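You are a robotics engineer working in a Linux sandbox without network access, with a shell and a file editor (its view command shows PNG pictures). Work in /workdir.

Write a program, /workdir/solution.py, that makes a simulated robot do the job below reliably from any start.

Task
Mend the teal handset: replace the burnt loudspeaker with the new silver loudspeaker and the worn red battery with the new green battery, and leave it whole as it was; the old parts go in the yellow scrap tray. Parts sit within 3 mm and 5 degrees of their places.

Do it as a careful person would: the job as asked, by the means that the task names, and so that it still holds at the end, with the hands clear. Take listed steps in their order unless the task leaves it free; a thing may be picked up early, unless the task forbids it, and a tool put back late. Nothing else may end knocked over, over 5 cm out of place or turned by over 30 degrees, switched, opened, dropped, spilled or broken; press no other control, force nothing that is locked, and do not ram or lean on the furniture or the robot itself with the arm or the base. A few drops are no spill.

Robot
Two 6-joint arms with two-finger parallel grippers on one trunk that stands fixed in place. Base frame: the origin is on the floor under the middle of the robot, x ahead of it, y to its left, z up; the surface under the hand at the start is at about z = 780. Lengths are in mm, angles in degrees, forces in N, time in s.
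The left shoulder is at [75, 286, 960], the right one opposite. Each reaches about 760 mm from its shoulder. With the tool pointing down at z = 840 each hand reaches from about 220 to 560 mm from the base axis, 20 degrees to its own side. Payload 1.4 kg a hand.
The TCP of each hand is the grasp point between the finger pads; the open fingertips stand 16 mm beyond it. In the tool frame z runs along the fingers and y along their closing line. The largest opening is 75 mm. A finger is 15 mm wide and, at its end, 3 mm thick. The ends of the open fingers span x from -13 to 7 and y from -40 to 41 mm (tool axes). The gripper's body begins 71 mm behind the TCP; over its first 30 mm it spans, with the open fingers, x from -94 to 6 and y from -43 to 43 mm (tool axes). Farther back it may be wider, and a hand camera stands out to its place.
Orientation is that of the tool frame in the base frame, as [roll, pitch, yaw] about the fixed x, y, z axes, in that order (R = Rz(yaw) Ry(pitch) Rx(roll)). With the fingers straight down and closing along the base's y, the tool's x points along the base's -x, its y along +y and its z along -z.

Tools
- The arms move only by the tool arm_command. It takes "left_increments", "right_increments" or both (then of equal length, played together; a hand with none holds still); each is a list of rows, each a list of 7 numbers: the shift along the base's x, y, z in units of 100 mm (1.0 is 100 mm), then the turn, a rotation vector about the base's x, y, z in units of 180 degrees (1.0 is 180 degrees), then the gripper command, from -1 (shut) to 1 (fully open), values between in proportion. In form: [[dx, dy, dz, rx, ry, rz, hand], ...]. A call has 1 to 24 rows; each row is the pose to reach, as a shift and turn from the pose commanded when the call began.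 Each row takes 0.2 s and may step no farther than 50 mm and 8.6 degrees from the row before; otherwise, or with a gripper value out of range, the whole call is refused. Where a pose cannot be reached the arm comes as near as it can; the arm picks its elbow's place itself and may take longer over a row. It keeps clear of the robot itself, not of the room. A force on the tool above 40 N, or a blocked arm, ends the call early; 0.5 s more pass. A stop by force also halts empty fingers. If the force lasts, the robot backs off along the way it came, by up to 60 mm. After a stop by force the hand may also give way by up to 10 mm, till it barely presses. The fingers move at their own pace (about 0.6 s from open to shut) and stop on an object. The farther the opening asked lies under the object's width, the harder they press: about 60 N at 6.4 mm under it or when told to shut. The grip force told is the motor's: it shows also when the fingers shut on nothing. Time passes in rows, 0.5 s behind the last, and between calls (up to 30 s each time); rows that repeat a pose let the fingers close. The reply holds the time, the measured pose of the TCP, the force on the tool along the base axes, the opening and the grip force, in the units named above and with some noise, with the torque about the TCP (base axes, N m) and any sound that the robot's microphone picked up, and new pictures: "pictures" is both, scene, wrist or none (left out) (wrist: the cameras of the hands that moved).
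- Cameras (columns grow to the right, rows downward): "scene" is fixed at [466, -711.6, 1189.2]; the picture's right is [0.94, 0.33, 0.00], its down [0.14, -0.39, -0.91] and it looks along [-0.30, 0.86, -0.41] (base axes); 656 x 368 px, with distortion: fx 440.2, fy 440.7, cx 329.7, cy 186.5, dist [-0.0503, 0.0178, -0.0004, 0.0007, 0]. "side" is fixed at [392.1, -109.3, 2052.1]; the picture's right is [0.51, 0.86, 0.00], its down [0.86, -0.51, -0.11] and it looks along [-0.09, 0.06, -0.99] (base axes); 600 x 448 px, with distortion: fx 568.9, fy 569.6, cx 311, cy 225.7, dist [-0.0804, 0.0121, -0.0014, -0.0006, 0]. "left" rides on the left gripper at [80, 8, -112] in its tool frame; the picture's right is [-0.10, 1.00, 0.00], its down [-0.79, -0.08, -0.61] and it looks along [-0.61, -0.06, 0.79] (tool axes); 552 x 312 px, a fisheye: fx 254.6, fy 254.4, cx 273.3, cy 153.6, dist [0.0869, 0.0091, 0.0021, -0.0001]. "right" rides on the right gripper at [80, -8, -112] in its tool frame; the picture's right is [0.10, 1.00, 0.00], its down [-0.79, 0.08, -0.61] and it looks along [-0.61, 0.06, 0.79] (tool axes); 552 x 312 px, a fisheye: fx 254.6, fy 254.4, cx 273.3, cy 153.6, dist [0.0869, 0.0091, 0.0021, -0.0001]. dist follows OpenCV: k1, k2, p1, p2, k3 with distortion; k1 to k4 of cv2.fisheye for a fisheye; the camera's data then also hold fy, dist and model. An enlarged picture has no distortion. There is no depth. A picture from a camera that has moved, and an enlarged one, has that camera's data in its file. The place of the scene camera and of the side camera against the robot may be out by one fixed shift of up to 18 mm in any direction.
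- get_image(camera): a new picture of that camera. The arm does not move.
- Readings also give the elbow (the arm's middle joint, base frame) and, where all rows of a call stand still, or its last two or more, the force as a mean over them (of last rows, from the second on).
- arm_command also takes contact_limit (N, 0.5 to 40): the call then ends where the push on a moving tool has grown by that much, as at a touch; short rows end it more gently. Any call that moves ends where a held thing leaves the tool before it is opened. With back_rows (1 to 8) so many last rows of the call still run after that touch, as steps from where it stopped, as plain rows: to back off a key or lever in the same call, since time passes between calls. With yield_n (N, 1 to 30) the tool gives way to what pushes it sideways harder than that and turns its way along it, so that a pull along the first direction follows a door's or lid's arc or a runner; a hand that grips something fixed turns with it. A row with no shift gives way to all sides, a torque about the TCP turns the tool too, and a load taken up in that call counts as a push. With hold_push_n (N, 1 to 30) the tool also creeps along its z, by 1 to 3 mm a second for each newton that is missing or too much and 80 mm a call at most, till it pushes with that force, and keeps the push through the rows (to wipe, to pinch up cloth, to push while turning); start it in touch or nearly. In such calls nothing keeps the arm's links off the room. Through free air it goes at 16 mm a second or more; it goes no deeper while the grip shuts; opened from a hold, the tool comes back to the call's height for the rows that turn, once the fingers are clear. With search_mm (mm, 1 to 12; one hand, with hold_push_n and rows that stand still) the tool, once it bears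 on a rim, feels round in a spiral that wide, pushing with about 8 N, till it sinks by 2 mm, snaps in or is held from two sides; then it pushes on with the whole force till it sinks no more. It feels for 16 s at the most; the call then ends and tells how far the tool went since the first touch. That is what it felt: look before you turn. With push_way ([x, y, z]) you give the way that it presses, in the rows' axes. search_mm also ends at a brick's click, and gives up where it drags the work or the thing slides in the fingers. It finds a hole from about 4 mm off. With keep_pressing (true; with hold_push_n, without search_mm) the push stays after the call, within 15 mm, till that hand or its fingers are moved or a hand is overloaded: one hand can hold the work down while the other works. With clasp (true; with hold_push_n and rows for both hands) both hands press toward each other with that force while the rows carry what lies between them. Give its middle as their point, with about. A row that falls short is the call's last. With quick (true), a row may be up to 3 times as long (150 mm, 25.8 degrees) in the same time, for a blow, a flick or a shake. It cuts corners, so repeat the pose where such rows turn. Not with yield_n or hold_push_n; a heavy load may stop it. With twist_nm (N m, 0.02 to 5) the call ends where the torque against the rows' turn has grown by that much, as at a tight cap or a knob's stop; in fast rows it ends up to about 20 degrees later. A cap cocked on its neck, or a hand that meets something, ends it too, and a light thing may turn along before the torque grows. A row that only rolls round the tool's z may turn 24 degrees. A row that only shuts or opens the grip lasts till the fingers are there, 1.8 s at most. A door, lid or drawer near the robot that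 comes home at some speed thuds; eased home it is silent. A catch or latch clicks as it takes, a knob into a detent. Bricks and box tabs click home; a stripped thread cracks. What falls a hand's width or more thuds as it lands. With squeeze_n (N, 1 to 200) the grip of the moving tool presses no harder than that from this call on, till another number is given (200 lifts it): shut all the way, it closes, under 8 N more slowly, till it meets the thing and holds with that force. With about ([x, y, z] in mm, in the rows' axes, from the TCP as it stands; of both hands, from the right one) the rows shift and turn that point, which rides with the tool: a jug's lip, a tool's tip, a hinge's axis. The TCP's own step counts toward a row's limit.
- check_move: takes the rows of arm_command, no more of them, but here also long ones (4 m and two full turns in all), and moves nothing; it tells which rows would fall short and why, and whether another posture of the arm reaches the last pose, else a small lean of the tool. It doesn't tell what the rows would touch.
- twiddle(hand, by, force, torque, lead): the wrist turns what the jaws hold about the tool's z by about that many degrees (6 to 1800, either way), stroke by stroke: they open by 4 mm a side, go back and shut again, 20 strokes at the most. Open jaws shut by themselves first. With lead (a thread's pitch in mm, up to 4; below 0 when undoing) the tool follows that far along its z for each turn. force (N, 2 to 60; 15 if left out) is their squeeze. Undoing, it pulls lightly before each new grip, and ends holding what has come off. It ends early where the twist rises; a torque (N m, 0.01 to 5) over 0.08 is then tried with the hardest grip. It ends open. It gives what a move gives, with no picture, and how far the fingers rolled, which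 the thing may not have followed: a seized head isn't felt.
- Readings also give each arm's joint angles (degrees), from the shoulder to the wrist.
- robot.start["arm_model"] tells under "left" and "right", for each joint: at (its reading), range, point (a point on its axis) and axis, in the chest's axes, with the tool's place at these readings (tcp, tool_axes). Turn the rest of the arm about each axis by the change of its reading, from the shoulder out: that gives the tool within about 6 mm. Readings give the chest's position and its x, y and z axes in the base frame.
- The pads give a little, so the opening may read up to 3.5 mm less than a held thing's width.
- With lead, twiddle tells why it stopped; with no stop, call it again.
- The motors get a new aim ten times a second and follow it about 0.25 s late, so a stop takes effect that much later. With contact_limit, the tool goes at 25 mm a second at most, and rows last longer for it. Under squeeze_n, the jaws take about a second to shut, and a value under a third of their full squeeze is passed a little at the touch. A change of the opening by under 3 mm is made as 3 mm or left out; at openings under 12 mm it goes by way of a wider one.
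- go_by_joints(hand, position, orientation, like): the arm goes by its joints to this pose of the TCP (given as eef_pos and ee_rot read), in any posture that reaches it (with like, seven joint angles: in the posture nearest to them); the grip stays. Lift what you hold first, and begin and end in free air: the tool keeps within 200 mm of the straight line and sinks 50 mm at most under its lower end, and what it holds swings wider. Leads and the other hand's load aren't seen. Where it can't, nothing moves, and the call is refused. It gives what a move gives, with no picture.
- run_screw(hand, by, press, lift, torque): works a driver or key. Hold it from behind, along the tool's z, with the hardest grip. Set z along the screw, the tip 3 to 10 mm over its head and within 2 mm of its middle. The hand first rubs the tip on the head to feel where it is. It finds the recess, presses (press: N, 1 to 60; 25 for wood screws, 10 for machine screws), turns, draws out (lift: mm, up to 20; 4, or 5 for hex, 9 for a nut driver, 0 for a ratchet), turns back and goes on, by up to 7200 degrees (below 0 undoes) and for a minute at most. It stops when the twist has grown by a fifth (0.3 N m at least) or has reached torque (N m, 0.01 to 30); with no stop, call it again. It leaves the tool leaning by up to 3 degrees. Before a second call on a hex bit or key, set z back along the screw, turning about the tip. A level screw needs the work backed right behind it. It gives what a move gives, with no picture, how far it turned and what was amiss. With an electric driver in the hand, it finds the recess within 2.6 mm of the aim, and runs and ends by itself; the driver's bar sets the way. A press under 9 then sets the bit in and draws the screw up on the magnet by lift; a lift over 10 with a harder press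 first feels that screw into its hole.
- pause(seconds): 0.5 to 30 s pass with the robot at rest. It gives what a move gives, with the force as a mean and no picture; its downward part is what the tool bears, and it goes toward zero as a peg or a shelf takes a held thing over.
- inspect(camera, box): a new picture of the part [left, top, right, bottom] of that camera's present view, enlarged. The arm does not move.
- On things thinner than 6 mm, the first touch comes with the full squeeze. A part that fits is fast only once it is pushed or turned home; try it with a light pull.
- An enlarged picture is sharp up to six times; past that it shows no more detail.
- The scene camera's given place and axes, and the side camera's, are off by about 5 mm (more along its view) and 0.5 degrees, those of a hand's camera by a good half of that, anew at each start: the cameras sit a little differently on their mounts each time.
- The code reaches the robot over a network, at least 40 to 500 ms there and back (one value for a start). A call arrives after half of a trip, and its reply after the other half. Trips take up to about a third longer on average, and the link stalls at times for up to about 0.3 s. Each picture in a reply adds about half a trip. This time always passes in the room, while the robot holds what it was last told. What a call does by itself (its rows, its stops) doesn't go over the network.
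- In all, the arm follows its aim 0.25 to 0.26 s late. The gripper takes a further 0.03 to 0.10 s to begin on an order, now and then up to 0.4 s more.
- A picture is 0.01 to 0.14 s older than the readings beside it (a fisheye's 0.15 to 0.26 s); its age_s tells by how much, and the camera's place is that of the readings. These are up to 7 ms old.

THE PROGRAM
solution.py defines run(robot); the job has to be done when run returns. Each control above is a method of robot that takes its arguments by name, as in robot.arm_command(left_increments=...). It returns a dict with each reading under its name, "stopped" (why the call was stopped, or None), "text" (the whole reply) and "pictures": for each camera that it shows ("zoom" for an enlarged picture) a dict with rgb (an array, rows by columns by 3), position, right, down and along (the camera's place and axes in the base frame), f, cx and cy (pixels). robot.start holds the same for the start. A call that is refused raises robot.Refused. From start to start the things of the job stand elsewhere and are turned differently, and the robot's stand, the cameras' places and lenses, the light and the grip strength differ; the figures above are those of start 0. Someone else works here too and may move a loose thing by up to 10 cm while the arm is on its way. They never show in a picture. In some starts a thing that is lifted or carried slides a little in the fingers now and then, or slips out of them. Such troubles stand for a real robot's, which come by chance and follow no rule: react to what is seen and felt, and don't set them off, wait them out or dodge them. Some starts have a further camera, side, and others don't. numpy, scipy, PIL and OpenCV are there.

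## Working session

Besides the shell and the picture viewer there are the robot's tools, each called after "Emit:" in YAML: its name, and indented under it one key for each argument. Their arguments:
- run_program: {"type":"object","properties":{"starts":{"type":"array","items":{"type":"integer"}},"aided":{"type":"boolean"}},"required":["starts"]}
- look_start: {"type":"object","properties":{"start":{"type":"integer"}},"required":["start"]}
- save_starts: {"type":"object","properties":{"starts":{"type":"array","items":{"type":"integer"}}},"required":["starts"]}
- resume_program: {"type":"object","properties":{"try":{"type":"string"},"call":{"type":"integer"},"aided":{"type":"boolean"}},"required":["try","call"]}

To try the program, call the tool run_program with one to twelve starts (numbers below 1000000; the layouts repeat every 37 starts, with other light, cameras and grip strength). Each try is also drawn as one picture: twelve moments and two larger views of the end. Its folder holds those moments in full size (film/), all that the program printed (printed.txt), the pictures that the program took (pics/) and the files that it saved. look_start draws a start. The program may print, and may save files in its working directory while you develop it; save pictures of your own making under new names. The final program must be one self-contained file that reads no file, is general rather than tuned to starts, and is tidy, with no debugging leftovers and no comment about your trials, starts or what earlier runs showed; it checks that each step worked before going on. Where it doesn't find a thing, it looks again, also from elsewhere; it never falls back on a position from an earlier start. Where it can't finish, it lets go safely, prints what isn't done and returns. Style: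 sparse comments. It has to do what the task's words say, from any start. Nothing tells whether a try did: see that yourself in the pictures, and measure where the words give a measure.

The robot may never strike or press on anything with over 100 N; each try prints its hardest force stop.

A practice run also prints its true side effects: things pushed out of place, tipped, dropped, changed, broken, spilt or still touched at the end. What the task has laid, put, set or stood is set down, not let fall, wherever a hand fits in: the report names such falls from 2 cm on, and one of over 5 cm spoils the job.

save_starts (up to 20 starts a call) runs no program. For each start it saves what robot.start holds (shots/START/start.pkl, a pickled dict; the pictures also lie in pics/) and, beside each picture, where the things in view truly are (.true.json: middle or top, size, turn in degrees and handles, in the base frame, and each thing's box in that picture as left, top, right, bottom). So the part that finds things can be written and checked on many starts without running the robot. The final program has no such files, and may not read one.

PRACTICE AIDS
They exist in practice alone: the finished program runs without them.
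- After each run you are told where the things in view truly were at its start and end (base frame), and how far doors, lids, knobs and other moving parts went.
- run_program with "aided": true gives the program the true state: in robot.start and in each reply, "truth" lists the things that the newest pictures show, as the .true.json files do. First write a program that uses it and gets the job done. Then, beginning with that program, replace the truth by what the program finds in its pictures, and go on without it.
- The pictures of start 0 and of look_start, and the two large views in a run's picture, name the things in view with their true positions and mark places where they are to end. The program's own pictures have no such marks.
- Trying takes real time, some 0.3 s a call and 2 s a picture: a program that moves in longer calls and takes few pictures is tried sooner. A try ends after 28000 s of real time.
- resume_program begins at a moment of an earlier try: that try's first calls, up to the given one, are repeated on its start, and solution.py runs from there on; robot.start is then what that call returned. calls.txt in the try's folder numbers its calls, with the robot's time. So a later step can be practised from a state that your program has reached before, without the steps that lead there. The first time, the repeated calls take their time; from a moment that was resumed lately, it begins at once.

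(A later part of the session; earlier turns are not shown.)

```bash
cd /workdir && cat src/a_core.py src/b_models.py
```

```text
"""Replace the loudspeaker and the battery of the teal handset.

Poses are 4 x 4 matrices in mm. Every part is modelled where it sits in the handset: the origin is on
the table under the holder's middle, y runs towards the loudspeaker and z up. A hand's readings are
some millimetres and degrees off, so each hand steers by what its own camera sees of a thing.
"""
from collections import namedtuple
from itertools import product

import cv2
import numpy as np
from numpy.linalg import inv, norm
from scipy.ndimage import gaussian_filter1d
from scipy.spatial.transform import Rotation

TABLE = 780.0


class Trouble(Exception):
    """A step that did not work."""


# ---------------------------------------------------------------- geometry

def pose(axes=np.eye(3), at=(0, 0, 0)):
    T = np.eye(4)
    T[:3, :3], T[:3, 3] = axes, at
    return T


def shift(x=0.0, y=0.0, z=0.0):
    return pose(at=(x, y, z))


def turn(x=0.0, y=0.0, z=0.0):
    return pose(Rotation.from_rotvec([x, y, z], degrees=True).as_matrix())


def apply(T, points):
    return np.asarray(points, float) @ T[:3, :3].T + T[:3, 3]


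def rotvec(T):
    return Rotation.from_matrix(T[:3, :3]).as_rotvec(degrees=True)


def yaw_of(T):
    return np.degrees(np.arctan2(T[1, 0], T[0, 0]))


def levelled(T):
    return pose(turn(z=yaw_of(T))[:3, :3], T[:3, 3])


def difference(start, end):
    """Shift and turn from one pose to another, along and about the base's axes."""
    return np.r_[end[:3, 3] - start[:3, 3], rotvec(end @ inv(start))]


def moved(start, way):
    return pose((turn(*way[3:]) @ start)[:3, :3], start[:3, 3] + way[:3])


DOWN = turn(y=180)


# ---------------------------------------------------------------- pictures

COLOURS = {
    'teal': (-1.0, 0.1, 0.9), 'green': (-0.6, 1.2, -0.6), 'red': (1.0, -0.5, -0.5),
    'gold': (0.5, 0.5, -1.0), 'light': (0.33, 0.33, 0.33), 'cyan': (-0.4, 0.7, 0.5), 'brown': (2.0, -0.7, -1.3),
}


class View:
    """A picture and its camera."""

    def __init__(self, picture):
        self.rgb, self.f, self.centre = picture['rgb'], picture['f'], np.array([picture['cx'], picture['cy']])
        self.lens, self.dist = picture.get('model'), picture.get('dist')
        u, _, v = np.linalg.svd(np.array([picture['right'], picture['down'], picture['along']], float).T)
        self.camera = pose(u @ v, picture['position'])
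        self.size = np.array(self.rgb.shape[1::-1])
        self.hidden = []
        self.channels = {}

    def pixels(self, X):
        """Pixels of points given in the camera's frame."""
        if self.dist is None:
            return X[:, :2] / X[:, 2:] * self.f + self.centre
        k, r = self.dist, np.maximum(norm(X[:, :2], axis=1), 1e-9)
        angle = np.arctan2(r, X[:, 2])
        if self.lens == 'fisheye':
            radius = angle * (1 + k[0] * angle ** 2 + k[1] * angle ** 4)
        else:
            t = np.tan(np.minimum(angle, 1.1))
            radius = t * (1 + k[0] * t ** 2 + k[1] * t ** 4)
        return X[:, :2] * (radius / r)[:, None] * self.f + self.centre

    def channel(self, name):
        if name not in self.channels:
            rgb = cv2.GaussianBlur(self.rgb.astype(np.float32), (0, 0), 0.7)
            if name == 'steel':
                self.channels[name] = 5 * (rgb[..., 2] - rgb[..., 0]) / (rgb[..., 2] + rgb[..., 0] + 20)
            else:
                self.channels[name] = rgb @ np.float32(COLOURS[name]) / 100
        return self.channels[name]

    def sample(self, name, u):
        u = u.astype(np.float32)
        return cv2.remap(self.channel(name), u[..., 0], u[..., 1], cv2.INTER_LINEAR, borderMode=cv2.BORDER_REPLICATE)

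    def shows(self, X, solids=()):
        """Which points lie in the picture and outside the outlines of the convex solids."""
        mask = np.zeros(self.rgb.shape[:2], np.uint8)
        for solid in list(solids) + self.hidden:
            solid = solid[solid[:, 2] > 5]
            if len(solid) > 2:
                hull = cv2.convexHull(self.pixels(solid).clip(-2e4, 2e4).astype(np.int32))
                cv2.fillConvexPoly(mask, hull, 1)
                cv2.polylines(mask, [hull], True, 1, 6)
        u = self.pixels(X)
        seen = (u > 3).all(1) & (u < self.size - 4).all(1) & (X[:, 2] > 10)
        seen[seen] = mask[u[seen, 1].astype(int), u[seen, 0].astype(int)] == 0
        return seen


# ---------------------------------------------------------------- fitting edges

# The colour channel falls (sign 1) or rises (sign -1) along `out`. `wall` keeps only the points whose
# wall faces the camera (1) or faces away (-1); `under` are solids of the same model that hide them.
Edge = namedtuple('Edge', 'points along out channel sign wall weight under')
Fit = namedtuple('Fit', 'pose share count')


def outline(width, length, radius, middle=(0, 0), step=2.0):
    """Points and outward normals round a rectangle with rounded corners."""
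    points, normals = [], []
    for k, corner in enumerate(((1, 1), (-1, 1), (-1, -1), (1, -1))):
        n = np.array([np.cos(k * np.pi / 2), np.sin(k * np.pi / 2)])
        reach, half = (width / 2, length / 2 - radius) if k % 2 == 0 else (length / 2, width / 2 - radius)
        count = int(2 * half / step + 0.5)
        for s in (np.arange(count) + 0.5) / max(count, 1):
            points.append(n * reach + np.array([-n[1], n[0]]) * (2 * s - 1) * half)
            normals.append(n)
        count = int(radius * np.pi / 2 / step + 0.5)
        for s in (np.arange(count) + 0.5) / max(count, 1):
            n = np.array([np.cos((k + s) * np.pi / 2), np.sin((k + s) * np.pi / 2)])
            points.append(np.multiply(corner, (width / 2 - radius, length / 2 - radius)) + radius * n)
            normals.append(n)
    return np.array(points) + middle, np.array(normals)


def circle(diameter, middle=(0, 0), step=1.5):
    return outline(diameter, diameter, diameter / 2, middle, step)


def joined(outlines):
    return tuple(np.concatenate(column) for column in zip(*outlines))


def edge(shape, z, channel, sign=1, wall=0, weight=1.0, where=None, under=()):
    points, normals = shape
    keep = slice(None) if where is None else where(*points.T)
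    points, normals = np.insert(points[keep], 2, z, axis=1), np.insert(normals[keep], 2, 0, axis=1)
    return Edge(points, np.cross([0, 0, 1], normals), normals, channel, sign, wall, weight, under)


def prism(width, length, radius, bottom, top, middle=(0, 0)):
    points = outline(width, length, radius, middle, 3)[0]
    return np.concatenate([np.insert(points, 2, z, axis=1) for z in (bottom, top)])


def visible(view, T, e):
    """The visible points of an edge, with their pixels and their normals in the picture."""
    keep = e.wall * ((inv(T)[:3, 3] - e.points) * e.out).sum(1) >= 0
    keep &= view.shows(apply(T, e.points), [apply(T, solid) for solid in e.under])
    points = e.points[keep]
    u = view.pixels(apply(T, points))
    n = (view.pixels(apply(T, points + 0.1 * e.along[keep])) - u)[:, ::-1] * [1, -1]
    n *= np.sign(((view.pixels(apply(T, points + 0.1 * e.out[keep])) - u) * n).sum(1))[:, None]
    return points, u, n / np.maximum(norm(n, axis=1), 1e-9)[:, None]


def strongest(view, e, u, n, radius):
    """The strongest step of the edge's colour along each normal, and whether it is clear."""
    s = np.arange(-radius - 2, radius + 2.01, 0.5)
    grid, side = u[:, None] + n[:, None] * s[None, :, None], (n[:, ::-1] * [1, -1])[:, None]
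    profile = sum(view.sample(e.channel, grid + k * side) for k in (-1.5, 0, 1.5)) / 3
    step = -2 * e.sign * gaussian_filter1d(profile, 1.5, axis=1, order=1)
    k, i = step[:, 4:-4].argmax(1) + 4, np.arange(len(u))
    a, b, c = step[i, k - 1], step[i, k], step[i, k + 1]
    offset = s[k] + 0.25 * (a - c) / np.minimum(a - 2 * b + c, -1e-6)
    return u + n * offset.clip(-radius, radius)[:, None], (b > 0.035) & (abs(offset) < radius)


def fit(view, model, guess, radii=(12, 6, 3, 2), stiff=0.5):
    """Pose of a model near the guess. `stiff` holds its turn to the guess, in pixels a degree."""
    T = first = inv(view.camera) @ guess
    prior = np.repeat([(57.3 * stiff) ** 2, 0.0025], 3)
    for radius in radii:
        rows = []
        for e in model:
            points, u, n = visible(view, T, e)
            if len(points):
                found, clear = strongest(view, e, u, n, radius)
                rows.append((points, found, n, clear * e.weight))
        if not rows:
            return Fit(guess, 0.0, 0)
        points, found, n, weight = (np.concatenate(column) for column in zip(*rows))
        for k in range(8):
            X = apply(T, points)
            middle, miss = X.mean(0), ((view.pixels(X) - found) * n).sum(1)
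            J = np.c_[n / X[:, 2:], -(n * X[:, :2]).sum(1) / X[:, 2] ** 2] * view.f
            J = np.c_[np.cross(X - middle, J), J]
            w = weight / (1 + (miss / max(0.8, radius / (1.5 + 0.5 * k))) ** 2) ** 2
            away = np.r_[np.radians(rotvec(T @ inv(first))), middle - apply(first, points).mean(0)]
            d = -np.linalg.solve(J.T @ (J * w[:, None]) + np.diag(prior), J.T @ (w * miss) + prior * away)
            T = shift(*(middle + d[3:])) @ turn(*np.degrees(d[:3])) @ shift(*-middle) @ T
    good = (weight > 0) & (abs(miss) < max(1.3, 0.25 * view.f / middle[2]))
    return Fit(view.camera @ T, good.mean(), int(good.sum()))


def slide(view, model, guess, reach, step):
    """The guess, slid across the picture to where it fits the model best, and the score there."""
    steps = np.arange(-reach, reach + 0.1, step)
    moves = np.stack(np.meshgrid(steps, steps, 0), -1).reshape(-1, 3)
    T, score = inv(view.camera) @ guess, np.zeros(len(moves))
    for e in model:
        points, _, n = (column[::2] for column in visible(view, T, e))
        if len(points):
            X = apply(T, points)[None] + moves[:, None]
            u = view.pixels(X.reshape(-1, 3)).reshape(len(moves), -1, 2)
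            n = n * max(2, 0.7 * step * view.f / X[..., 2].mean())
            contrast = e.sign * (view.sample(e.channel, u - n) - view.sample(e.channel, u + n))
            score += e.weight * contrast.clip(-0.1, 0.3).sum(1)
    return score.max(), view.camera @ shift(*moves[score.argmax()]) @ T


def match(view, model, guess, yaws):
    """The best fit of a model within two centimetres or so of the guess."""
    middle = apply(guess, np.concatenate([e.points for e in model]).mean(0))
    ray = view.camera[:3, 3] - middle
    scale = view.f / norm(ray)
    radii = (int(np.clip(2.2 * scale, 6, 26)), int(np.clip(scale, 4, 10)), 3, 2)
    fits = [fit(view, model, slide(view, model, guess, 4.8, 0.8)[1], radii)]
    if fits[0].share < 0.93:
        starts = [slide(view, model, shift(*(middle + rise * ray / norm(ray))) @ turn(z=yaw) @ shift(*-middle) @ guess, 21, 1.75)
                  for yaw in yaws for rise in (-24, -12, 0, 12, 24)]
        fits += [fit(view, model, start, radii) for _, start in sorted(starts, key=lambda start: -start[0])[:4]]
        fits.append(fit(view, model, max(fits, key=merit).pose, radii))
    return max(fits, key=merit)


def merit(found):
    return found.share * found.count


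# ---------------------------------------------------------------- finding by colour

# A patch of colour that gives a thing away: its size, and its middle in the thing's frame.
Mark = namedtuple('Mark', 'colour width length middle')


def from_above(view, centre, reach, step):
    """The picture laid on the level plane through the centre: rows along y, columns along x."""
    steps = np.arange(-reach, reach + 0.1, step)
    grid = np.stack(np.broadcast_arrays(steps[None], steps[:, None], 0.0), -1) + centre
    X = apply(inv(view.camera), grid.reshape(-1, 3))
    u = view.pixels(X).reshape(len(steps), -1, 2).astype(np.float32)
    return cv2.remap(view.rgb, u, None, cv2.INTER_LINEAR).astype(np.float32), view.shows(X).reshape(u.shape[:2])


def patches(view, mark, centre, reach=220):
    """The misfit and pose of patches like the mark, the likeliest first."""
    step = min(2, mark.width / 12)
    rgb, seen = from_above(view, centre, reach, step)
    tint = rgb @ np.float32(COLOURS[mark.colour]) / (rgb.mean(2) + 20 if mark.colour != 'light' else 255)
    tint, found = cv2.GaussianBlur(tint, (0, 0), 0.8) * seen, []
    for level in np.arange(0.15, 1.3, 0.1):
        for contour in cv2.findContours(np.uint8(tint > level), cv2.RETR_LIST, cv2.CHAIN_APPROX_SIMPLE)[0]:
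            at, size, angle = cv2.minAreaRect(contour)
            size = (np.array(size) + 1) * step
            if size[0] > size[1]:
                size, angle = size[::-1], angle + 90
            misfit = abs(np.log(size / (mark.width, mark.length))).sum()
            misfit += max(0, 0.7 - cv2.contourArea(contour) * step ** 2 / (size - step + 1e-6).prod())
            at = np.array(at) * step - reach
            if misfit < 0.8:
                found.append((misfit + norm(at) / reach / 4 - 0.8 * level, at, (angle + 90) % 180 - 90))
    kept = []
    for misfit, at, angle in sorted(found, key=lambda f: f[0]):
        if all(norm(at - other) > mark.width / 2 for _, other, _ in kept):
            kept.append((misfit, at, angle))
    return [(misfit, shift(*centre) @ shift(*at) @ turn(z=angle)) for misfit, at, angle in kept]

# ---------------------------------------------------------------- models

def holder_edges(under):
    jaws = outline(33.45, 152.45, 0.3, step=1)
    return [
        edge(jaws, 18.7, 'light', wall=-1, where=lambda x, y: abs(y) > 65, under=under),
        edge(jaws, 18, 'light', wall=1, weight=0.3, where=lambda x, y: (abs(y) > 65) & (abs(x) > 5), under=under),
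        edge(outline(40, 127.45, 0, step=1.5), 18.7, 'light', sign=-1, wall=1, where=lambda x, y: abs(x) < 15, under=under),
        edge(outline(91.9, 176, 6.3, step=3), 11.35, 'steel', wall=-1, weight=0.3,
             where=lambda x, y: (y > 0) | (abs(x) > 9), under=under),
        edge(outline(54.1, 125.7, 7), 12.7, 'teal', wall=1, weight=0.5, where=lambda x, y: abs(x) > 19),
    ]


def pad_edges(opening):
    """The outline of the two fingertips against the teal cover, in the frame of their flat ends."""
    points, along, out = [], [], []
    for side in (1, -1):
        y = side * opening / 2
        for a, b, n, count in (((4.5, y, 0), (-4.5, y, 0), (0, -side, 0), 10),
                               ((-6.5, y, -1), (-14, y, -7.5), (0, -side, 0), 6),
                               ((5.3, y + 0.4 * side, 0), (5.3, y + 0.9 * side, 0), (1, 0, 1), 3),
                               ((5.7, y + 1.7 * side, 0.25), (5.7, y + 2.2 * side, 0.25), (1, 0, 1), 3)):
            points += list(np.linspace(a, b, count))
            along += [np.subtract(b, a)] * count
            out += [n] * count
    return [Edge(np.array(points), np.array(along), np.array(out, float), 'cyan', -1, 0, 1.0, ())]


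def finger_solids(opening):
    profile = ((7, -7, 1, 4), (7, -35, -24, 9), (7, -95, -61, 30))
    solids = [np.array([(x, side * (opening / 2 + t), z) for near, far, z, thick in pair
                        for x in (near, far) for t in (-1, thick)])
              for side in (1, -1) for pair in (profile[:2], profile[1:])]
    return solids + [np.array([(x, y, z) for x in (7, -95) for y in (-60, 60) for z in (-61, -86)], float)]


def polygon(corners, step=1.5):
    """Points and outward normals along corners given anticlockwise."""
    sides = []
    for a, b in zip(np.array(corners, float), np.roll(corners, -1, axis=0)):
        count = int(norm(b - a) / step)
        sides.append((np.linspace(a, b, count + 2)[1:-1], np.tile((b - a)[::-1] * [1, -1] / norm(b - a), (count, 1))))
    return joined(sides)


def battery_edges(colour):
    return [
        edge(outline(42, 60.7, 1, (0, -8.95)), 28.8, colour, wall=-1),
        edge(outline(16.9, 12.4, 1.2, (0.05, -11.3), 1.5), 29.1, colour, sign=-1, weight=0.5),
        edge(outline(19.4, 6.8, 0, (-7.55, 13.55), 1.5), 29.1, colour, sign=-1),
    ]


def disc_edges(colour, sign):
    """The raised middle of a loudspeaker."""
    return [edge(circle(12.27, (0, 42), 0.7), z, colour, sign, wall) for z, wall in ((23, -1), (22.6, 1))]


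COVER_SOLID = prism(55, 126.8, 7, 24, 33)
FRAME_SOLID = np.r_[prism(54, 126, 7, 21, 23), prism(49.6, 122, 6, 19, 31)]
BATTERY_SOLID = prism(42, 60.7, 1, 23, 29, (0, -8.95))
SPEAKER_SOLID = prism(20, 20, 10, 17, 23, (0, 42))
BODY_SOLID = prism(54, 126, 7, 12, 21)
HOLDER_SOLID = np.r_[prism(92, 176, 6, 0, 12), COVER_SOLID]
TRAY_SOLID = prism(100, 130, 10, 0, 20)
BLOCK_SOLID = prism(84, 120, 1, 9, 15, (-6, 12.5))

COVER = [
    edge(outline(55.05, 126.4, 7), 32.3, 'teal', wall=-1),
    edge(outline(55, 126.6, 7), 24.2, 'teal', wall=1, weight=0.4),
    edge(circle(8.35, (18.1, 41.05), 0.8), 32.9, 'light'),
    edge(circle(6.1, (18.1, 41.05), 0.8), 32.9, 'light', sign=-1),
]
CONTACTS = joined([outline(3, 4.2, 0, (x, -41.9), 1.2) for x in (-15.95, -10.9, -5.9)])
FRAME = [
    edge(circle(8.35, (14.9, 40.9), 1), 31.05, 'light'),
    edge(circle(6.65, (14.9, 40.9), 1), 31.05, 'light', sign=-1),
    edge(CONTACTS, 31.05, 'gold', weight=0.5, where=lambda x, y: y < -40),
]
WELL = [
    edge(outline(41.1, 60, 1, (0, -8.9)), 22.75, 'light', wall=-1),
    edge(outline(42.7, 61.75, 0, (0, -8.8)), 31, 'light', wall=1, where=lambda x, y: (y < -23) | (y > 5)),
    edge(polygon([(0.05, -32.9), (4.1, -22.1), (-4, -22.1)]), 22.7, 'light', sign=-1),
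]
RIM = [
    edge(outline(54, 126, 7, (0, 0.1)), 21, 'teal', wall=-1),
    edge(outline(49.5, 121.6, 5.1), 20.9, 'teal', sign=-1, weight=0.5),
    edge(outline(36.2, 29.55, 0.5, (0, -4.9)), 17.05, 'light'),
]
SEAM = [edge(outline(53.6, 125.4, 7, (0.1, 0.2)), 20.6, 'teal', sign=-1, wall=1, weight=0.5)]
FOOT = [edge(outline(92, 176, 6.3, step=3), 2.5, 'steel', wall=1, weight=0.7)]
BURNT, SILVER = disc_edges('brown', -1), disc_edges('gold', 1)
TRAY = [edge(outline(100, 130, 10, step=3), 19, 'gold', where=lambda x, y: (abs(x) < 40) | (abs(y) < 55))]

CLOSED = holder_edges([BODY_SOLID, COVER_SOLID]) + COVER
FRAMED = holder_edges([BODY_SOLID, FRAME_SOLID]) + FRAME + SEAM
BARE = holder_edges([BODY_SOLID]) + RIM
FROM_THE_SIDE = holder_edges([BODY_SOLID, COVER_SOLID]) + SEAM + FOOT
```

```bash
cd /workdir && cat dev/debug.py; ls runs | tail -20
```

```text
# ======== development only
import pickle, sys, time, builtins, traceback, os
np.set_printoptions(precision=2, suppress=True, linewidth=190)
LOG=open('log.txt','w') if __name__!='__main__' else sys.stdout
def log(*a,**k): builtins.print(*a,file=LOG,flush=True)
def print(*a): builtins.print(*a); log('PRINT',*a)
SHOTS=[]; CALLS=[0]; LAST={}; TRUTH={}; ALL=[0]; JOB=[None]
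def overlay(view,model,P,name):
    T=inv(view.camera)@P; im=cv2.resize(view.rgb[...,::-1],None,fx=1.5,fy=1.5)
    for e in model:
        pts,u,n=visible(view,T,e)
        if not len(pts): continue
        q,ok=strongest(view,e,u,n,2); ok&=norm(q-u,axis=1)<1.3
        for a,g in zip(u,ok): cv2.circle(im,tuple(((a+.5)*1.5*8-4).astype(int)),10,(0,255,0) if g else (0,0,255),-1,cv2.LINE_AA,3)
    cv2.imwrite(name,im,[cv2.IMWRITE_JPEG_QUALITY,85])
_match=match
def match(view,model,guess,yaws=(-6,-3,0,3,6)):
    r=_match(view,model,guess,yaws); view.fits=getattr(view,'fits',[])+[(guess,r)]
    c=np.concatenate([e.points for e in model]).mean(0); d=inv(guess)@r.pose
    if hasattr(view,'n') and JOB[0]:
        log('      see v%d c%d %s %s %.2f %d'%(view.n,CALLS[0],view.side[0],LAST.get('thing'),r.share,r.count),'at',apply(r.pose,c)-[0,0,780],rotvec(r.pose),'moved',apply(d,c)-c)
        view.thing=LAST.get('thing'); view.inside=[p.name for p in JOB[0].inside]
        if r.share<.88 or ALL[0]: overlay(view,model,r.pose,'v%03d%s.jpg'%(view.n,'r'*(len(view.fits)-1)))
    return r
_fit=fit
def fit(view,model,guess,radii=(12,6,3,2),stiff=.5):
    r=_fit(view,model,guess,radii,stiff)
    if stiff==100 and hasattr(view,'n'): log('      tips v%d %.2f'%(view.n,r.share),(inv(view.pose)@r.pose)[:3,3])
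    return r
_view=Hand.view
def view(self,p):
    v=_view(self,p); v.n=len(SHOTS); v.side=self.side; v.pose=self.pose; v.opening=self.opening; v.call=CALLS[0]; v.truth=dict(TRUTH); SHOTS.append(v); return v
Hand.view=view
_see=Job.see
def see(self,hand,thing,*g): LAST['thing']=thing.name.replace(' ','_'); return _see(self,hand,thing,*g)
Job.see=see
_misfit=Job.misfit
def misfit(self,hand,part):
    m=_misfit(self,hand,part); log('    misfit',part.name,m,'F',hand.force,'held' if hand.load else '',hand.held[:3,3] if hand.load else ''); return m
Job.misfit=misfit
def wrap(cls,name):
    f=getattr(cls,name)
    def g(self,*a,**k):
        log('  *',name,'c%d'%CALLS[0],*[getattr(x,'name',getattr(x,'side',x if isinstance(x,(int,float)) else '%s lean %d yaw %d'%(x.hand.side,x.lean,x.yaw) if isinstance(x,Plan) else '')) for x in ((self,) if cls is Hand else ())+a])
        return f(self,*a,**k)
    setattr(cls,name,g)
for n in ('calibrate','find','take','gauge','pull_off','hold_down','lay','insert','seat','let_go','park','discard','install','carry_over'): wrap(Job,n)
_ft=Hand.find_tips
def find_tips(self,*a): log('    correct',self.side,'bend',rotvec(self.bend),'offset',self.offset[:3,3]); _ft(self,*a)
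Hand.find_tips=find_tips
_persist=Job.persist
def persist(self,step,*a):
    state={'call':CALLS[0],'hands':[{k:v for k,v in h.__dict__.items() if k not in ('robot','eye','load')} for h in self.hands],'poses':[t.pose for t in self.parts+[self.tray,self.handset]],'inside':[self.parts.index(p) for p in self.inside],'block':self.block}
    STATES.append(state); log('STEP',len(STATES)-1,'call',CALLS[0]); return _persist(self,step,*a)
Job.persist=persist; STATES=[]
class Spy:
    def __init__(s,robot): s._r=robot; s.start=robot.start; s.Refused=robot.Refused; s.note(robot.start)
    def note(s,r):
        for t in r.get('truth') or []:
            if 'centre' in t: TRUTH[t['name']]=t
    def __getattr__(s,k):
        f=getattr(s._r,k)
        def g(**kw):
            r=f(**kw); CALLS[0]+=1; s.note(r)
            if k=='arm_command':
                side='left' if 'left_increments' in kw else 'right'; rows=kw[side+'_increments']
                extra=[l[:260] for l in r['text'].split('\n') if not l.startswith(('left_','right_','chest','t:','stops so far','truth')) and 'joints allow' not in l and l.strip()]
                extra=[l.replace("the force on the tool changed by as much as was asked; the commanded pose now lies on the row's line, as far along as the tool got",'touch') for l in extra]
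                log('        c%d %s t%.0f n%d'%(CALLS[0],side[0],r['t'],len(rows)),np.round(np.array(rows[-1][:3])*100,1),'->',np.array(r[side+'_eef_pos'])-[0,0,780],'F',np.array(r[side+'_wrist_force']),'op',r[side+'_opening'],'q%.0f/%.0f'%tuple(r[side+'_joint angles'][3:5]),*[' > '+l for l in extra])
            if k=='pause': log('        c%d pause'%CALLS[0],*[np.array(r[x+'_eef_pos'])-[0,0,780] for x in [LAST.get('side','left')]])
            else: LAST['side']=side if k=='arm_command' else LAST.get('side','left')
            return r
        return g
def dump():
    out=[]
    for v in SHOTS:
        d={k:x for k,x in v.__dict__.items() if k not in ('channels','rgb','fits')}; d['png']=cv2.imencode('.jpg',v.rgb,[cv2.IMWRITE_JPEG_QUALITY,97])[1]; d['fits']=[(g,tuple(r)) for g,r in getattr(v,'fits',[])]; out.append(d)
    pickle.dump(out,open('shots.pkl','wb')); pickle.dump(STATES,open('states.pkl','wb'))
def loadshots(run):
    out=[]
    for d in pickle.load(open(run+'/shots.pkl','rb')):
        v=View.__new__(View); v.__dict__.update(d); v.channels={}
        if 'png' in d: v.rgb=cv2.imdecode(d['png'],1)
        out.append(v)
    return out
RESUME=None; STOP=None; HELP=False
_pull=Hand.pull
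def pull(self,force): return False if HELP and force<20 else _pull(self,force)
Hand.pull=pull
_init=Job.__init__
def init(self,robot):
    JOB[0]=self
    if RESUME:
        now=robot.start; robot.start=pickle.load(open('/workdir/shots/%d/start.pkl'%int(RESUME[0].split('start')[1]),'rb'))
    _init(self,robot)
    if RESUME:
        STATES.extend(pickle.load(open('/workdir/runs/%s/states.pkl'%RESUME[0],'rb'))[:RESUME[1]+1]); st=STATES.pop(); CALLS[0]=st['call']
        for h,d in zip(self.hands,st['hands']): h.__dict__.update(d); h.read(now)
        for t,p in zip(self.parts+[self.tray,self.handset],st['poses']): t.pose=p
        self.set_inside([self.parts[i] for i in st['inside']]); self.block=st['block']
Job.__init__=init
_steps=Job.steps
def steps(self): return _steps(self)[RESUME[1] if RESUME else 0:STOP]
Job.steps=steps
_run=run
def run(robot):
    t=time.time()
    try: _run(Spy(robot))
    except Exception: log(traceback.format_exc()); builtins.print(traceback.format_exc()[-600:])
    finally: log('real time',time.time()-t,'calls',CALLS[0],'pictures',len(SHOTS)); dump()
041_start13
041_start2
041_start22
041_start8
041_start9
042_start1
042_start10
042_start11
042_start12
042_start13
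042_start14
042_start15
042_start22
042_start7
043_start12
043_start13
043_start16
043_start17
043_start22
043_start7
```

```bash
cd /workdir && for r in 043_start13 043_start22; do echo == $r; awk '/^STEP 8/,/^STEP 9/' runs/$r/log.txt | grep -E "misfit|PRINT|\* |STEP" | cut -c1-170; done
```

```text
== 043_start13
STEP 8 call 302
  * install c302 silver loudspeaker
  * take c302 silver loudspeaker right lean 4 yaw 0
  * find c302 silver loudspeaker 
  * carry_over c324 right handset 
  * insert c328 right silver loudspeaker
  * gauge c328 right silver loudspeaker
    misfit silver loudspeaker [-4.18  0.08  9.01  0.04  0.5   0.05] F [ 2.   2.8 -1. ] held [ 0.26 43.   18.74]
    misfit silver loudspeaker [-4.89 -0.39  6.52  0.15  0.44  0.03] F [1.1 0.5 0.5] held [-0.1  43.01 19.09]
    misfit silver loudspeaker [-3.44 -0.44  2.02  0.47 -0.23  0.04] F [3.  2.1 5.7] held [ 0.16 42.87 19.14]
    misfit silver loudspeaker [-4.01 -0.96  6.47  0.07  0.08  0.03] F [ 1.9 -0.3 -1.2] held [ 0.37 43.32 18.97]
    misfit silver loudspeaker [-0.29  1.91 12.74  0.34 -0.24  0.03] F [-3.4 -2.7 -1.4] held [ 0.32 43.   18.76]
    misfit silver loudspeaker [ 0.53  0.76  5.69  0.02 -0.3   0.04] F [-2.8 -2.4  0.4] held [ 0.49 43.   18.83]
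    misfit silver loudspeaker [ 0.6   0.77  5.61  0.11 -0.26  0.03] F [-2.4 -1.2 -0.5] held [ 0.49 42.97 18.88]
    misfit silver loudspeaker [-0.22 -0.01  3.74 -0.09 -0.07  0.02] F [ 1.3  0.9 -0.2] held [ 0.71 43.   18.91]
    misfit silver loudspeaker [-0.38 -0.08  2.12  0.08 -0.08  0.  ] F [-2.3 -1.7  2.8] held [ 0.35 43.25 18.91]
    misfit silver loudspeaker [-0.32 -0.12  2.12 -0.14 -0.12 -0.22] F [-3.2 -2.   3.2] held [ 0.33 43.29 18.88]
  * gauge c370 right silver loudspeaker
    misfit silver loudspeaker [-3.16 -3.15  7.59 -0.45  0.27 -0.09] F [ 3.   3.1 -0.2] held [ 0.42 43.33 19.08]
    misfit silver loudspeaker [-2.64 -1.94  5.43 -0.25 -0.01 -0.07] F [2.8 1.5 0.1] held [ 0.4  43.02 18.83]
    misfit silver loudspeaker [-3.32 -1.98  2.26  0.09 -0.19 -0.06] F [4.3 3.2 4.6] held [ 0.13 42.84 18.67]
    misfit silver loudspeaker [-3.47 -1.09  8.62  0.08 -0.31  0.01] F [ 1.3 -0.5 -0.1] held [ 0.29 43.11 18.7 ]
    misfit silver loudspeaker [-0.79  1.12 11.99  0.18 -0.48  0.03] F [-1.6 -2.4 -0.1] held [ 0.27 42.78 18.78]
    misfit silver loudspeaker [-1.69  1.31  6.01  0.03  0.17 -0.01] F [-3.  -2.  -0.1] held [ 0.36 42.99 18.72]
    misfit silver loudspeaker [-0.79  0.73  5.77  0.06  0.14 -0.1 ] F [-3.1 -2.2 -0.1] held [ 0.16 43.16 18.59]
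    misfit silver loudspeaker [-0.12  0.06  4.9   0.16  0.05 -0.2 ] F [-2.8 -3.4 -0.9] held [ 0.24 43.15 18.66]
    misfit silver loudspeaker [ 0.23 -0.52  2.06 -0.03  0.13 -0.17] F [3.8 4.  6.1] held [ 0.6  43.12 18.64]
    misfit silver loudspeaker [ 0.28 -0.49  2.03  0.36 -0.13 -0.26] F [3.5 2.9 7.5] held [ 0.26 43.07 18.65]
  * gauge c412 right silver loudspeaker
    misfit silver loudspeaker [-3.14 -3.29  5.94 -0.11  0.45 -0.22] F [ 3.1  2.2 -0.7] held [ 0.24 42.7  18.36]
    misfit silver loudspeaker [-4.47 -0.75  5.05 -0.2  -0.15 -0.06] F [2.3 1.  0. ] held [ 0.28 42.87 18.84]
    misfit silver loudspeaker [-4.48 -0.79  2.23  0.38 -0.26 -0.05] F [3.2 2.5 4.4] held [ 0.49 43.24 18.65]
    misfit silver loudspeaker [-3.15  0.37  9.05  0.44 -0.32 -0.05] F [-2.1 -1.7  0. ] held [ 0.27 43.04 18.46]
    misfit silver loudspeaker [-0.52  2.59 10.87  0.34 -0.16  0.02] F [-3.4 -3.1  0.3] held [ 0.25 43.03 18.5 ]
    misfit silver loudspeaker [-2.26 -0.74  3.08  0.05  0.38 -0.05] F [ 2.8  2.  -0.6] held [ 0.64 42.97 18.77]
    misfit silver loudspeaker [-0.67 -0.55  4.68 -0.09  0.01 -0.05] F [ 0.8  0.2 -0.5] held [ 0.29 42.98 18.45]
    misfit silver loudspeaker [ 0.28  0.28  2.05  0.14 -0.33 -0.01] F [-0.6 -0.7  3.6] held [ 0.24 43.05 18.95]
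    misfit silver loudspeaker [ 1.01 -0.72  2.1  -0.07 -0.26 -0.27] F [-2.7 -2.5  2.6] held [ 0.19 43.19 18.71]
PRINT Trying again: the silver loudspeaker did not go in.
  * let_go c449
  * lay c449 right 
  * install c461 silver loudspeaker
  * take c461 silver loudspeaker right lean 4 yaw 0
  * find c461 silver loudspeaker 
  * carry_over c489 right handset 
  * insert c494 right silver loudspeaker
  * gauge c494 right silver loudspeaker
    misfit silver loudspeaker [-6.28 -2.05  9.38 -0.3   0.23 -0.03] F [ 1.4 -0.2  0.2] held [ 0.55 43.14 21.54]
    misfit silver loudspeaker [-4.44 -0.24  6.96  0.19 -0.18  0.06] F [0.9 0.7 0.4] held [ 0.34 42.98 21.46]
    misfit silver loudspeaker [-4.69  0.07  1.98  0.32 -0.17  0.05] F [-1.9 -1.8  4.4] held [ 0.5  43.12 21.56]
    misfit silver loudspeaker [-4.25  0.32  4.99  0.3  -0.04  0.1 ] F [ 2.2  2.  -0.8] held [ 0.31 43.52 21.6 ]
    misfit silver loudspeaker [-0.74  3.22 10.9   0.31 -0.19  0.03] F [-3.6 -3.3 -0.7] held [ 0.47 43.13 21.18]
    misfit silver loudspeaker [0.11 1.09 6.28 0.17 0.11 0.02] F [ 0.1 -0.1  0.6] held [ 0.49 43.48 20.93]
    misfit silver loudspeaker [-1.35 -0.19  3.06 -0.17  0.41 -0.05] F [ 2.   2.6 -0.1] held [ 0.48 43.36 21.29]
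    misfit silver loudspeaker [-0.55 -0.69  3.76 -0.21  0.06 -0.  ] F [3.6 2.6 0.6] held [ 0.43 43.35 21.08]
    misfit silver loudspeaker [ 0.1  -0.06 -0.36 -0.03 -0.22  0.03] F [5.1 3.7 3. ] held [ 0.6  43.49 21.42]
  * seat c536 silver loudspeaker
  * find c536 silver loudspeaker
    misfit silver loudspeaker [ 0.14 -0.33  0.   -0.49 -0.14 -0.17] F [2.8 2.1 0. ]  
    misfit silver loudspeaker [ 0.13 -0.33 -0.   -0.53 -0.21 -0.17] F [2.8 2.1 0. ]  
STEP 9 call 543
== 043_start22
STEP 8 call 220
  * install c220 silver loudspeaker
  * take c220 silver loudspeaker right lean 0 yaw 0
  * find c220 silver loudspeaker 
  * carry_over c243 right handset 
  * insert c247 right silver loudspeaker
  * gauge c247 right silver loudspeaker
    misfit silver loudspeaker [-3.68 -2.01 12.23  0.16  0.41  0.12] F [-0.7 -0.7  0.4] held [ 0.26 42.36 19.95]
    misfit silver loudspeaker [-3.65 -0.07  5.93  0.1   0.49  0.11] F [-0.3 -1.   0.5] held [ 0.46 42.12 19.83]
    misfit silver loudspeaker [-3.42  0.47  1.87  0.55  0.1   0.27] F [3.  1.8 7.4] held [ 0.11 42.21 19.99]
    misfit silver loudspeaker [-3.6  -0.16  4.41  0.34  0.35  0.33] F [ 1.4  1.1 -0.7] held [ 0.12 42.32 19.18]
    misfit silver loudspeaker [-0.09  1.29 10.31  0.34 -0.26 -0.04] F [-0.9 -1.3  0.2] held [ 0.17 42.24 19.47]
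    misfit silver loudspeaker [-0.07 -0.72  4.34  0.03 -0.28 -0.17] F [-1.7 -0.9  0.2] held [ 0.14 42.13 19.57]
    misfit silver loudspeaker [ 0.02 -0.74  4.36 -0.01 -0.26 -0.18] F [-0.8 -1.7 -1.3] held [ 0.21 42.16 19.41]
    misfit silver loudspeaker [ 0.79  0.53  3.77 -0.    0.04 -0.12] F [-1.7 -1.1 -0.2] held [ 0.46 42.22 19.2 ]
    misfit silver loudspeaker [ 0.87  0.51  3.74 -0.01  0.02 -0.12] F [-1.4 -0.7  0. ] held [ 0.44 42.21 19.19]
    misfit silver loudspeaker [ 0.54  0.26  2.1  -0.05 -0.08 -0.12] F [2.4 2.5 7.1] held [ 0.12 42.11 19.66]
    misfit silver loudspeaker [ 0.59  0.03  2.25 -0.15 -0.3  -0.  ] F [1.9 2.8 6.1] held [ 0.14 42.44 19.36]
  * gauge c292 right silver loudspeaker
    misfit silver loudspeaker [-3.53 -1.74  9.48 -0.44  0.06 -0.  ] F [ 2.   1.3 -0.4] held [-0.02 42.21 19.25]
    misfit silver loudspeaker [-5.78 -0.21  5.53 -0.2   0.17 -0.02] F [1.9 1.4 0.2] held [ 0.33 42.13 19.67]
    misfit silver loudspeaker [-5.18  0.23  2.55  0.41 -0.33  0.02] F [2.4 4.  7.3] held [ 0.32 42.61 19.28]
    misfit silver loudspeaker [-5.64  0.04  5.82  0.33 -0.16  0.05] F [-0.3  0.8 -1.7] held [ 0.24 41.97 19.41]
    misfit silver loudspeaker [-1.2   2.37 11.78  0.15  0.15  0.13] F [-1.8 -0.6 -0.5] held [ 0.4  42.21 19.56]
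    misfit silver loudspeaker [-0.65  0.68  6.06 -0.08  0.28 -0.01] F [-0.7 -0.6  0.8] held [ 0.32 42.05 19.57]
    misfit silver loudspeaker [-0.86  0.02  2.06 -0.22  0.09  0.07] F [ 0.7  2.6 10.7] held [-0.21 41.99 19.5 ]
    misfit silver loudspeaker [-0.86  0.05  2.01 -0.41 -0.1   0.09] F [ 1.7  3.8 10.6] held [-0.1  41.94 19.4 ]
  * gauge c326 right silver loudspeaker
    misfit silver loudspeaker [-2.38 -2.28  8.38 -0.11 -0.22 -0.08] F [ 1.9  1.5 -1.1] held [ 0.16 41.78 19.65]
    misfit silver loudspeaker [-4.45 -1.26  6.77 -0.14 -0.24 -0.  ] F [1.  0.5 1.5] held [ 0.04 42.03 19.62]
    misfit silver loudspeaker [-4.5  -1.41  2.15  0.38 -0.51  0.02] F [-1.3 -0.8  6.6] held [ 0.17 41.94 19.45]
    misfit silver loudspeaker [-4.09 -1.2   6.2   0.38 -0.27 -0.01] F [-0.7 -0.1  0. ] held [ 0.21 42.28 19.39]
    misfit silver loudspeaker [-0.41  0.49 11.11  0.37 -0.14 -0.05] F [-2.1 -1.1 -0.2] held [ 0.21 42.26 19.54]
    misfit silver loudspeaker [ 0.1  -0.04  5.63  0.27 -0.   -0.08] F [ 0.5 -0.3  0.6] held [ 0.02 42.21 19.24]
    misfit silver loudspeaker [-0.39 -0.34  2.06  0.16 -0.23 -0.01] F [-0.7  0.3  7.3] held [-0.04 42.3  19.66]
    misfit silver loudspeaker [-0.36 -0.34  2.15 -0.23 -0.35  0.08] F [1.3 2.5 8.7] held [ 0.07 42.37 19.55]
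PRINT Trying again: the silver loudspeaker did not go in.
  * let_go c359
  * lay c359 right 
  * install c370 silver loudspeaker
  * take c370 silver loudspeaker right lean 0 yaw 0
  * find c370 silver loudspeaker 
  * carry_over c389 right handset 
  * insert c394 right silver loudspeaker
  * gauge c394 right silver loudspeaker
    misfit silver loudspeaker [-5.59 -0.25 10.84  0.27  0.22 -0.07] F [ 0.6  0.2 -0.4] held [ 0.36 41.04 19.56]
    misfit silver loudspeaker [-5.01  0.36  6.48  0.31  0.05 -0.11] F [-1.3 -1.8  0.3] held [ 0.23 41.   19.86]
    misfit silver loudspeaker [-4.79  0.32  1.97  0.06 -0.06  0.02] F [-2.9 -1.9  5.3] held [ 0.21 41.   19.81]
    misfit silver loudspeaker [-5.01 -0.06  5.47  0.01  0.11  0.04] F [ 1.2  0.1 -1. ] held [ 0.26 41.41 19.59]
    misfit silver loudspeaker [-1.45  2.47 12.34  0.23 -0.2   0.02] F [-2.1 -1.9 -0.8] held [ 0.23 41.35 19.51]
    misfit silver loudspeaker [-1.03 -0.41  5.13  0.    0.14  0.01] F [ 1.3  1.6 -0.5] held [ 0.29 41.28 19.46]
    misfit silver loudspeaker [-0.93 -0.38  4.78 -0.05 -0.01 -0.02] F [-1.5 -1.3  1.3] held [ 0.15 41.17 19.54]
    misfit silver loudspeaker [ 0.8   1.02  4.88  0.15 -0.04 -0.02] F [-0.4 -0.5  0.4] held [ 0.11 40.94 19.18]
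    misfit silver loudspeaker [ 0.78  1.04  4.66  0.1  -0.11  0.04] F [1.1 0.2 0.3] held [ 0.03 40.87 19.37]
    misfit silver loudspeaker [ 0.28  0.48  2.06  0.1  -0.12  0.02] F [-1.6 -0.4  6. ] held [ 0.37 41.37 19.35]
    misfit silver loudspeaker [ 0.31  0.48  2.08 -0.26 -0.21  0.09] F [1.6 2.6 7.3] held [ 0.21 41.36 19.36]
  * gauge c439 right silver loudspeaker
    misfit silver loudspeaker [-2.87 -1.55  8.26 -0.39 -0.08  0.05] F [2.1 1.9 0.2] held [ 0.09 41.45 19.38]
    misfit silver loudspeaker [-4.18 -0.26  7.08 -0.37 -0.17  0.08] F [ 0.4  0.9 -0.5] held [ 0.05 41.09 19.34]
    misfit silver loudspeaker [-3.77  0.22  2.46  0.36 -0.43  0.23] F [2.2 3.2 7.1] held [ 0.04 41.33 19.41]
    misfit silver loudspeaker [-3.34  0.78  5.78  0.35 -0.2   0.19] F [-0.3 -0.5 -0.5] held [-0.16 41.05 19.8 ]
    misfit silver loudspeaker [-0.93  1.16 11.3   0.18 -0.11  0.12] F [-0.2  0.6 -0.5] held [ 0.38 41.26 19.79]
    misfit silver loudspeaker [-0.35 -1.07  5.75  0.21 -0.23  0.03] F [ 0.4 -0.2  0.1] held [ 0.17 40.97 19.84]
    misfit silver loudspeaker [ 0.08 -0.98  4.89 -0.05  0.28  0.01] F [-2.2 -1.2  0.4] held [ 0.1  40.72 19.56]
    misfit silver loudspeaker [-0.08 -1.06  3.86 -0.18  0.19 -0.02] F [-2.6 -1.8 -0.1] held [ 0.27 40.99 19.61]
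    misfit silver loudspeaker [ 0.31 -0.56  4.15 -0.21  0.23 -0.03] F [-1.4 -1.9 -0.2] held [ 0.33 41.02 19.76]
    misfit silver loudspeaker [ 0.22 -0.67  2.21 -0.38  0.12  0.02] F [0.2 0.4 6.8] held [ 0.23 41.03 19.52]
    misfit silver loudspeaker [ 0.23 -0.6   2.19 -0.39 -0.32 -0.18] F [-0.8 -1.5  5.1] held [ 0.37 41.14 19.55]
  * gauge c484 right silver loudspeaker
    misfit silver loudspeaker [-1.67 -1.59  9.85 -0.56 -0.19 -0.22] F [1.9 1.7 0.6] held [ 0.31 40.88 19.75]
    misfit silver loudspeaker [-5.39  0.28  6.62 -0.06  0.1   0.  ] F [1.5 1.2 0.1] held [ 0.32 41.36 19.98]
    misfit silver loudspeaker [-5.32  0.32  2.13  0.39 -0.25  0.01] F [-0.3 -0.9  5.5] held [ 0.16 41.1  19.78]
    misfit silver loudspeaker [-4.67  0.76  5.55  0.31 -0.12  0.01] F [-0.5 -0.3 -1.2] held [ 0.43 41.23 19.49]
    misfit silver loudspeaker [-0.25  3.35 11.79  0.6  -0.29 -0.05] F [-2.4 -1.2  0.3] held [ 0.26 41.08 19.63]
    misfit silver loudspeaker [-0.71  1.12  5.5   0.08  0.16 -0.06] F [-0.2 -0.4  0.2] held [ 0.18 40.98 19.65]
    misfit silver loudspeaker [-1.16  0.44  4.89 -0.12  0.22 -0.07] F [1.2 0.8 0.2] held [ 0.29 41.18 19.51]
    misfit silver loudspeaker [-1.19  0.37  4.76 -0.06  0.26 -0.07] F [ 0.8  0.3 -0.1] held [ 0.2  41.21 19.42]
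    misfit silver loudspeaker [-1.01 -0.12  3.56 -0.03  0.09 -0.08] F [-0.3  0.  -0.7] held [ 0.31 41.1  19.45]
    misfit silver loudspeaker [-0.35  0.33  2.37 -0.03 -0.19 -0.15] F [-0.9 -1.3  3.9] held [ 0.07 41.27 19.42]
    misfit silver loudspeaker [ 0.16 -0.53  2.32 -0.09 -0.38 -0.14] F [2.3 2.2 7.1] held [ 0.11 41.12 19.44]
PRINT Trying again: the silver loudspeaker did not go in.
  * let_go c529
  * lay c529 right 
  * install c541 silver loudspeaker
  * take c541 silver loudspeaker right lean 0 yaw 0
  * find c541 silver loudspeaker 
  * carry_over c560 right handset 
  * insert c564 right silver loudspeaker
  * gauge c564 right silver loudspeaker
    misfit silver loudspeaker [-4.06  0.97 11.12  0.27  0.31 -0.04] F [-0.3 -0.4  0.8] held [ 0.36 41.24 21.  ]
    misfit silver loudspeaker [-4.86  0.42  6.85 -0.16  0.3   0.04] F [-1.1 -0.2  1.1] held [ 0.31 41.53 20.87]
    misfit silver loudspeaker [-4.56  0.75  2.13  0.42 -0.09  0.22] F [1.3 1.3 8.2] held [ 0.26 41.38 20.93]
    misfit silver loudspeaker [-4.18  0.62  4.26  0.47 -0.02  0.14] F [-0.1  0.5 -0.3] held [ 0.36 41.72 20.72]
    misfit silver loudspeaker [ 0.62  0.84 10.01  0.21 -0.29  0.01] F [-3.4 -2.1 -0.3] held [ 0.04 41.57 20.78]
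    misfit silver loudspeaker [-0.7  -0.01  4.    0.1  -0.06  0.09] F [1.3 0.4 0. ] held [ 0.18 41.8  20.81]
    misfit silver loudspeaker [-0.76 -0.2   0.93  0.01 -0.03  0.09] F [-2.2 -1.1  4.1] held [ 0.06 41.25 20.63]
  * seat c596 silver loudspeaker
  * find c596 silver loudspeaker
    misfit silver loudspeaker [ 0.3   0.17 -0.   -0.62  0.22  0.01] F [ 0.1  0.7 -0.5]  
    misfit silver loudspeaker [ 0.31  0.18 -0.   -0.66  0.15  0.01] F [ 0.1  0.7 -0.5]  
STEP 9 call 603
```

```bash
cd /workdir && grep -n -E "above 40|force on the tool|leant|out of reach|blocked" runs/043_*/log.txt | cut -c1-330 | head -30
```

```text
runs/043_start16/log.txt:386:        c317 l t451 n3 [0. 0. 0.] -> [290.7   8.6  29.4] F [-1.7  2.2  0.1] op 48.6 q104/36  > stopped in row 1 (left hand): the force on the tool passed its limit at 40 N (the readings are from after the stop); the commanded pose is now the measured one
runs/043_start7/log.txt:185:        c150 r t174 n3 [-2.3 -1.2 -5.5] -> [350.5  66.2  32.5] F [-4.9 -3.3 16.1] op 0.0 q133/-59  > right hand out of reach, approached as far as the arm can: row 2 (row 2: the arm would meet the robot's body; short by 3.0 mm and 0.0 degrees)
```

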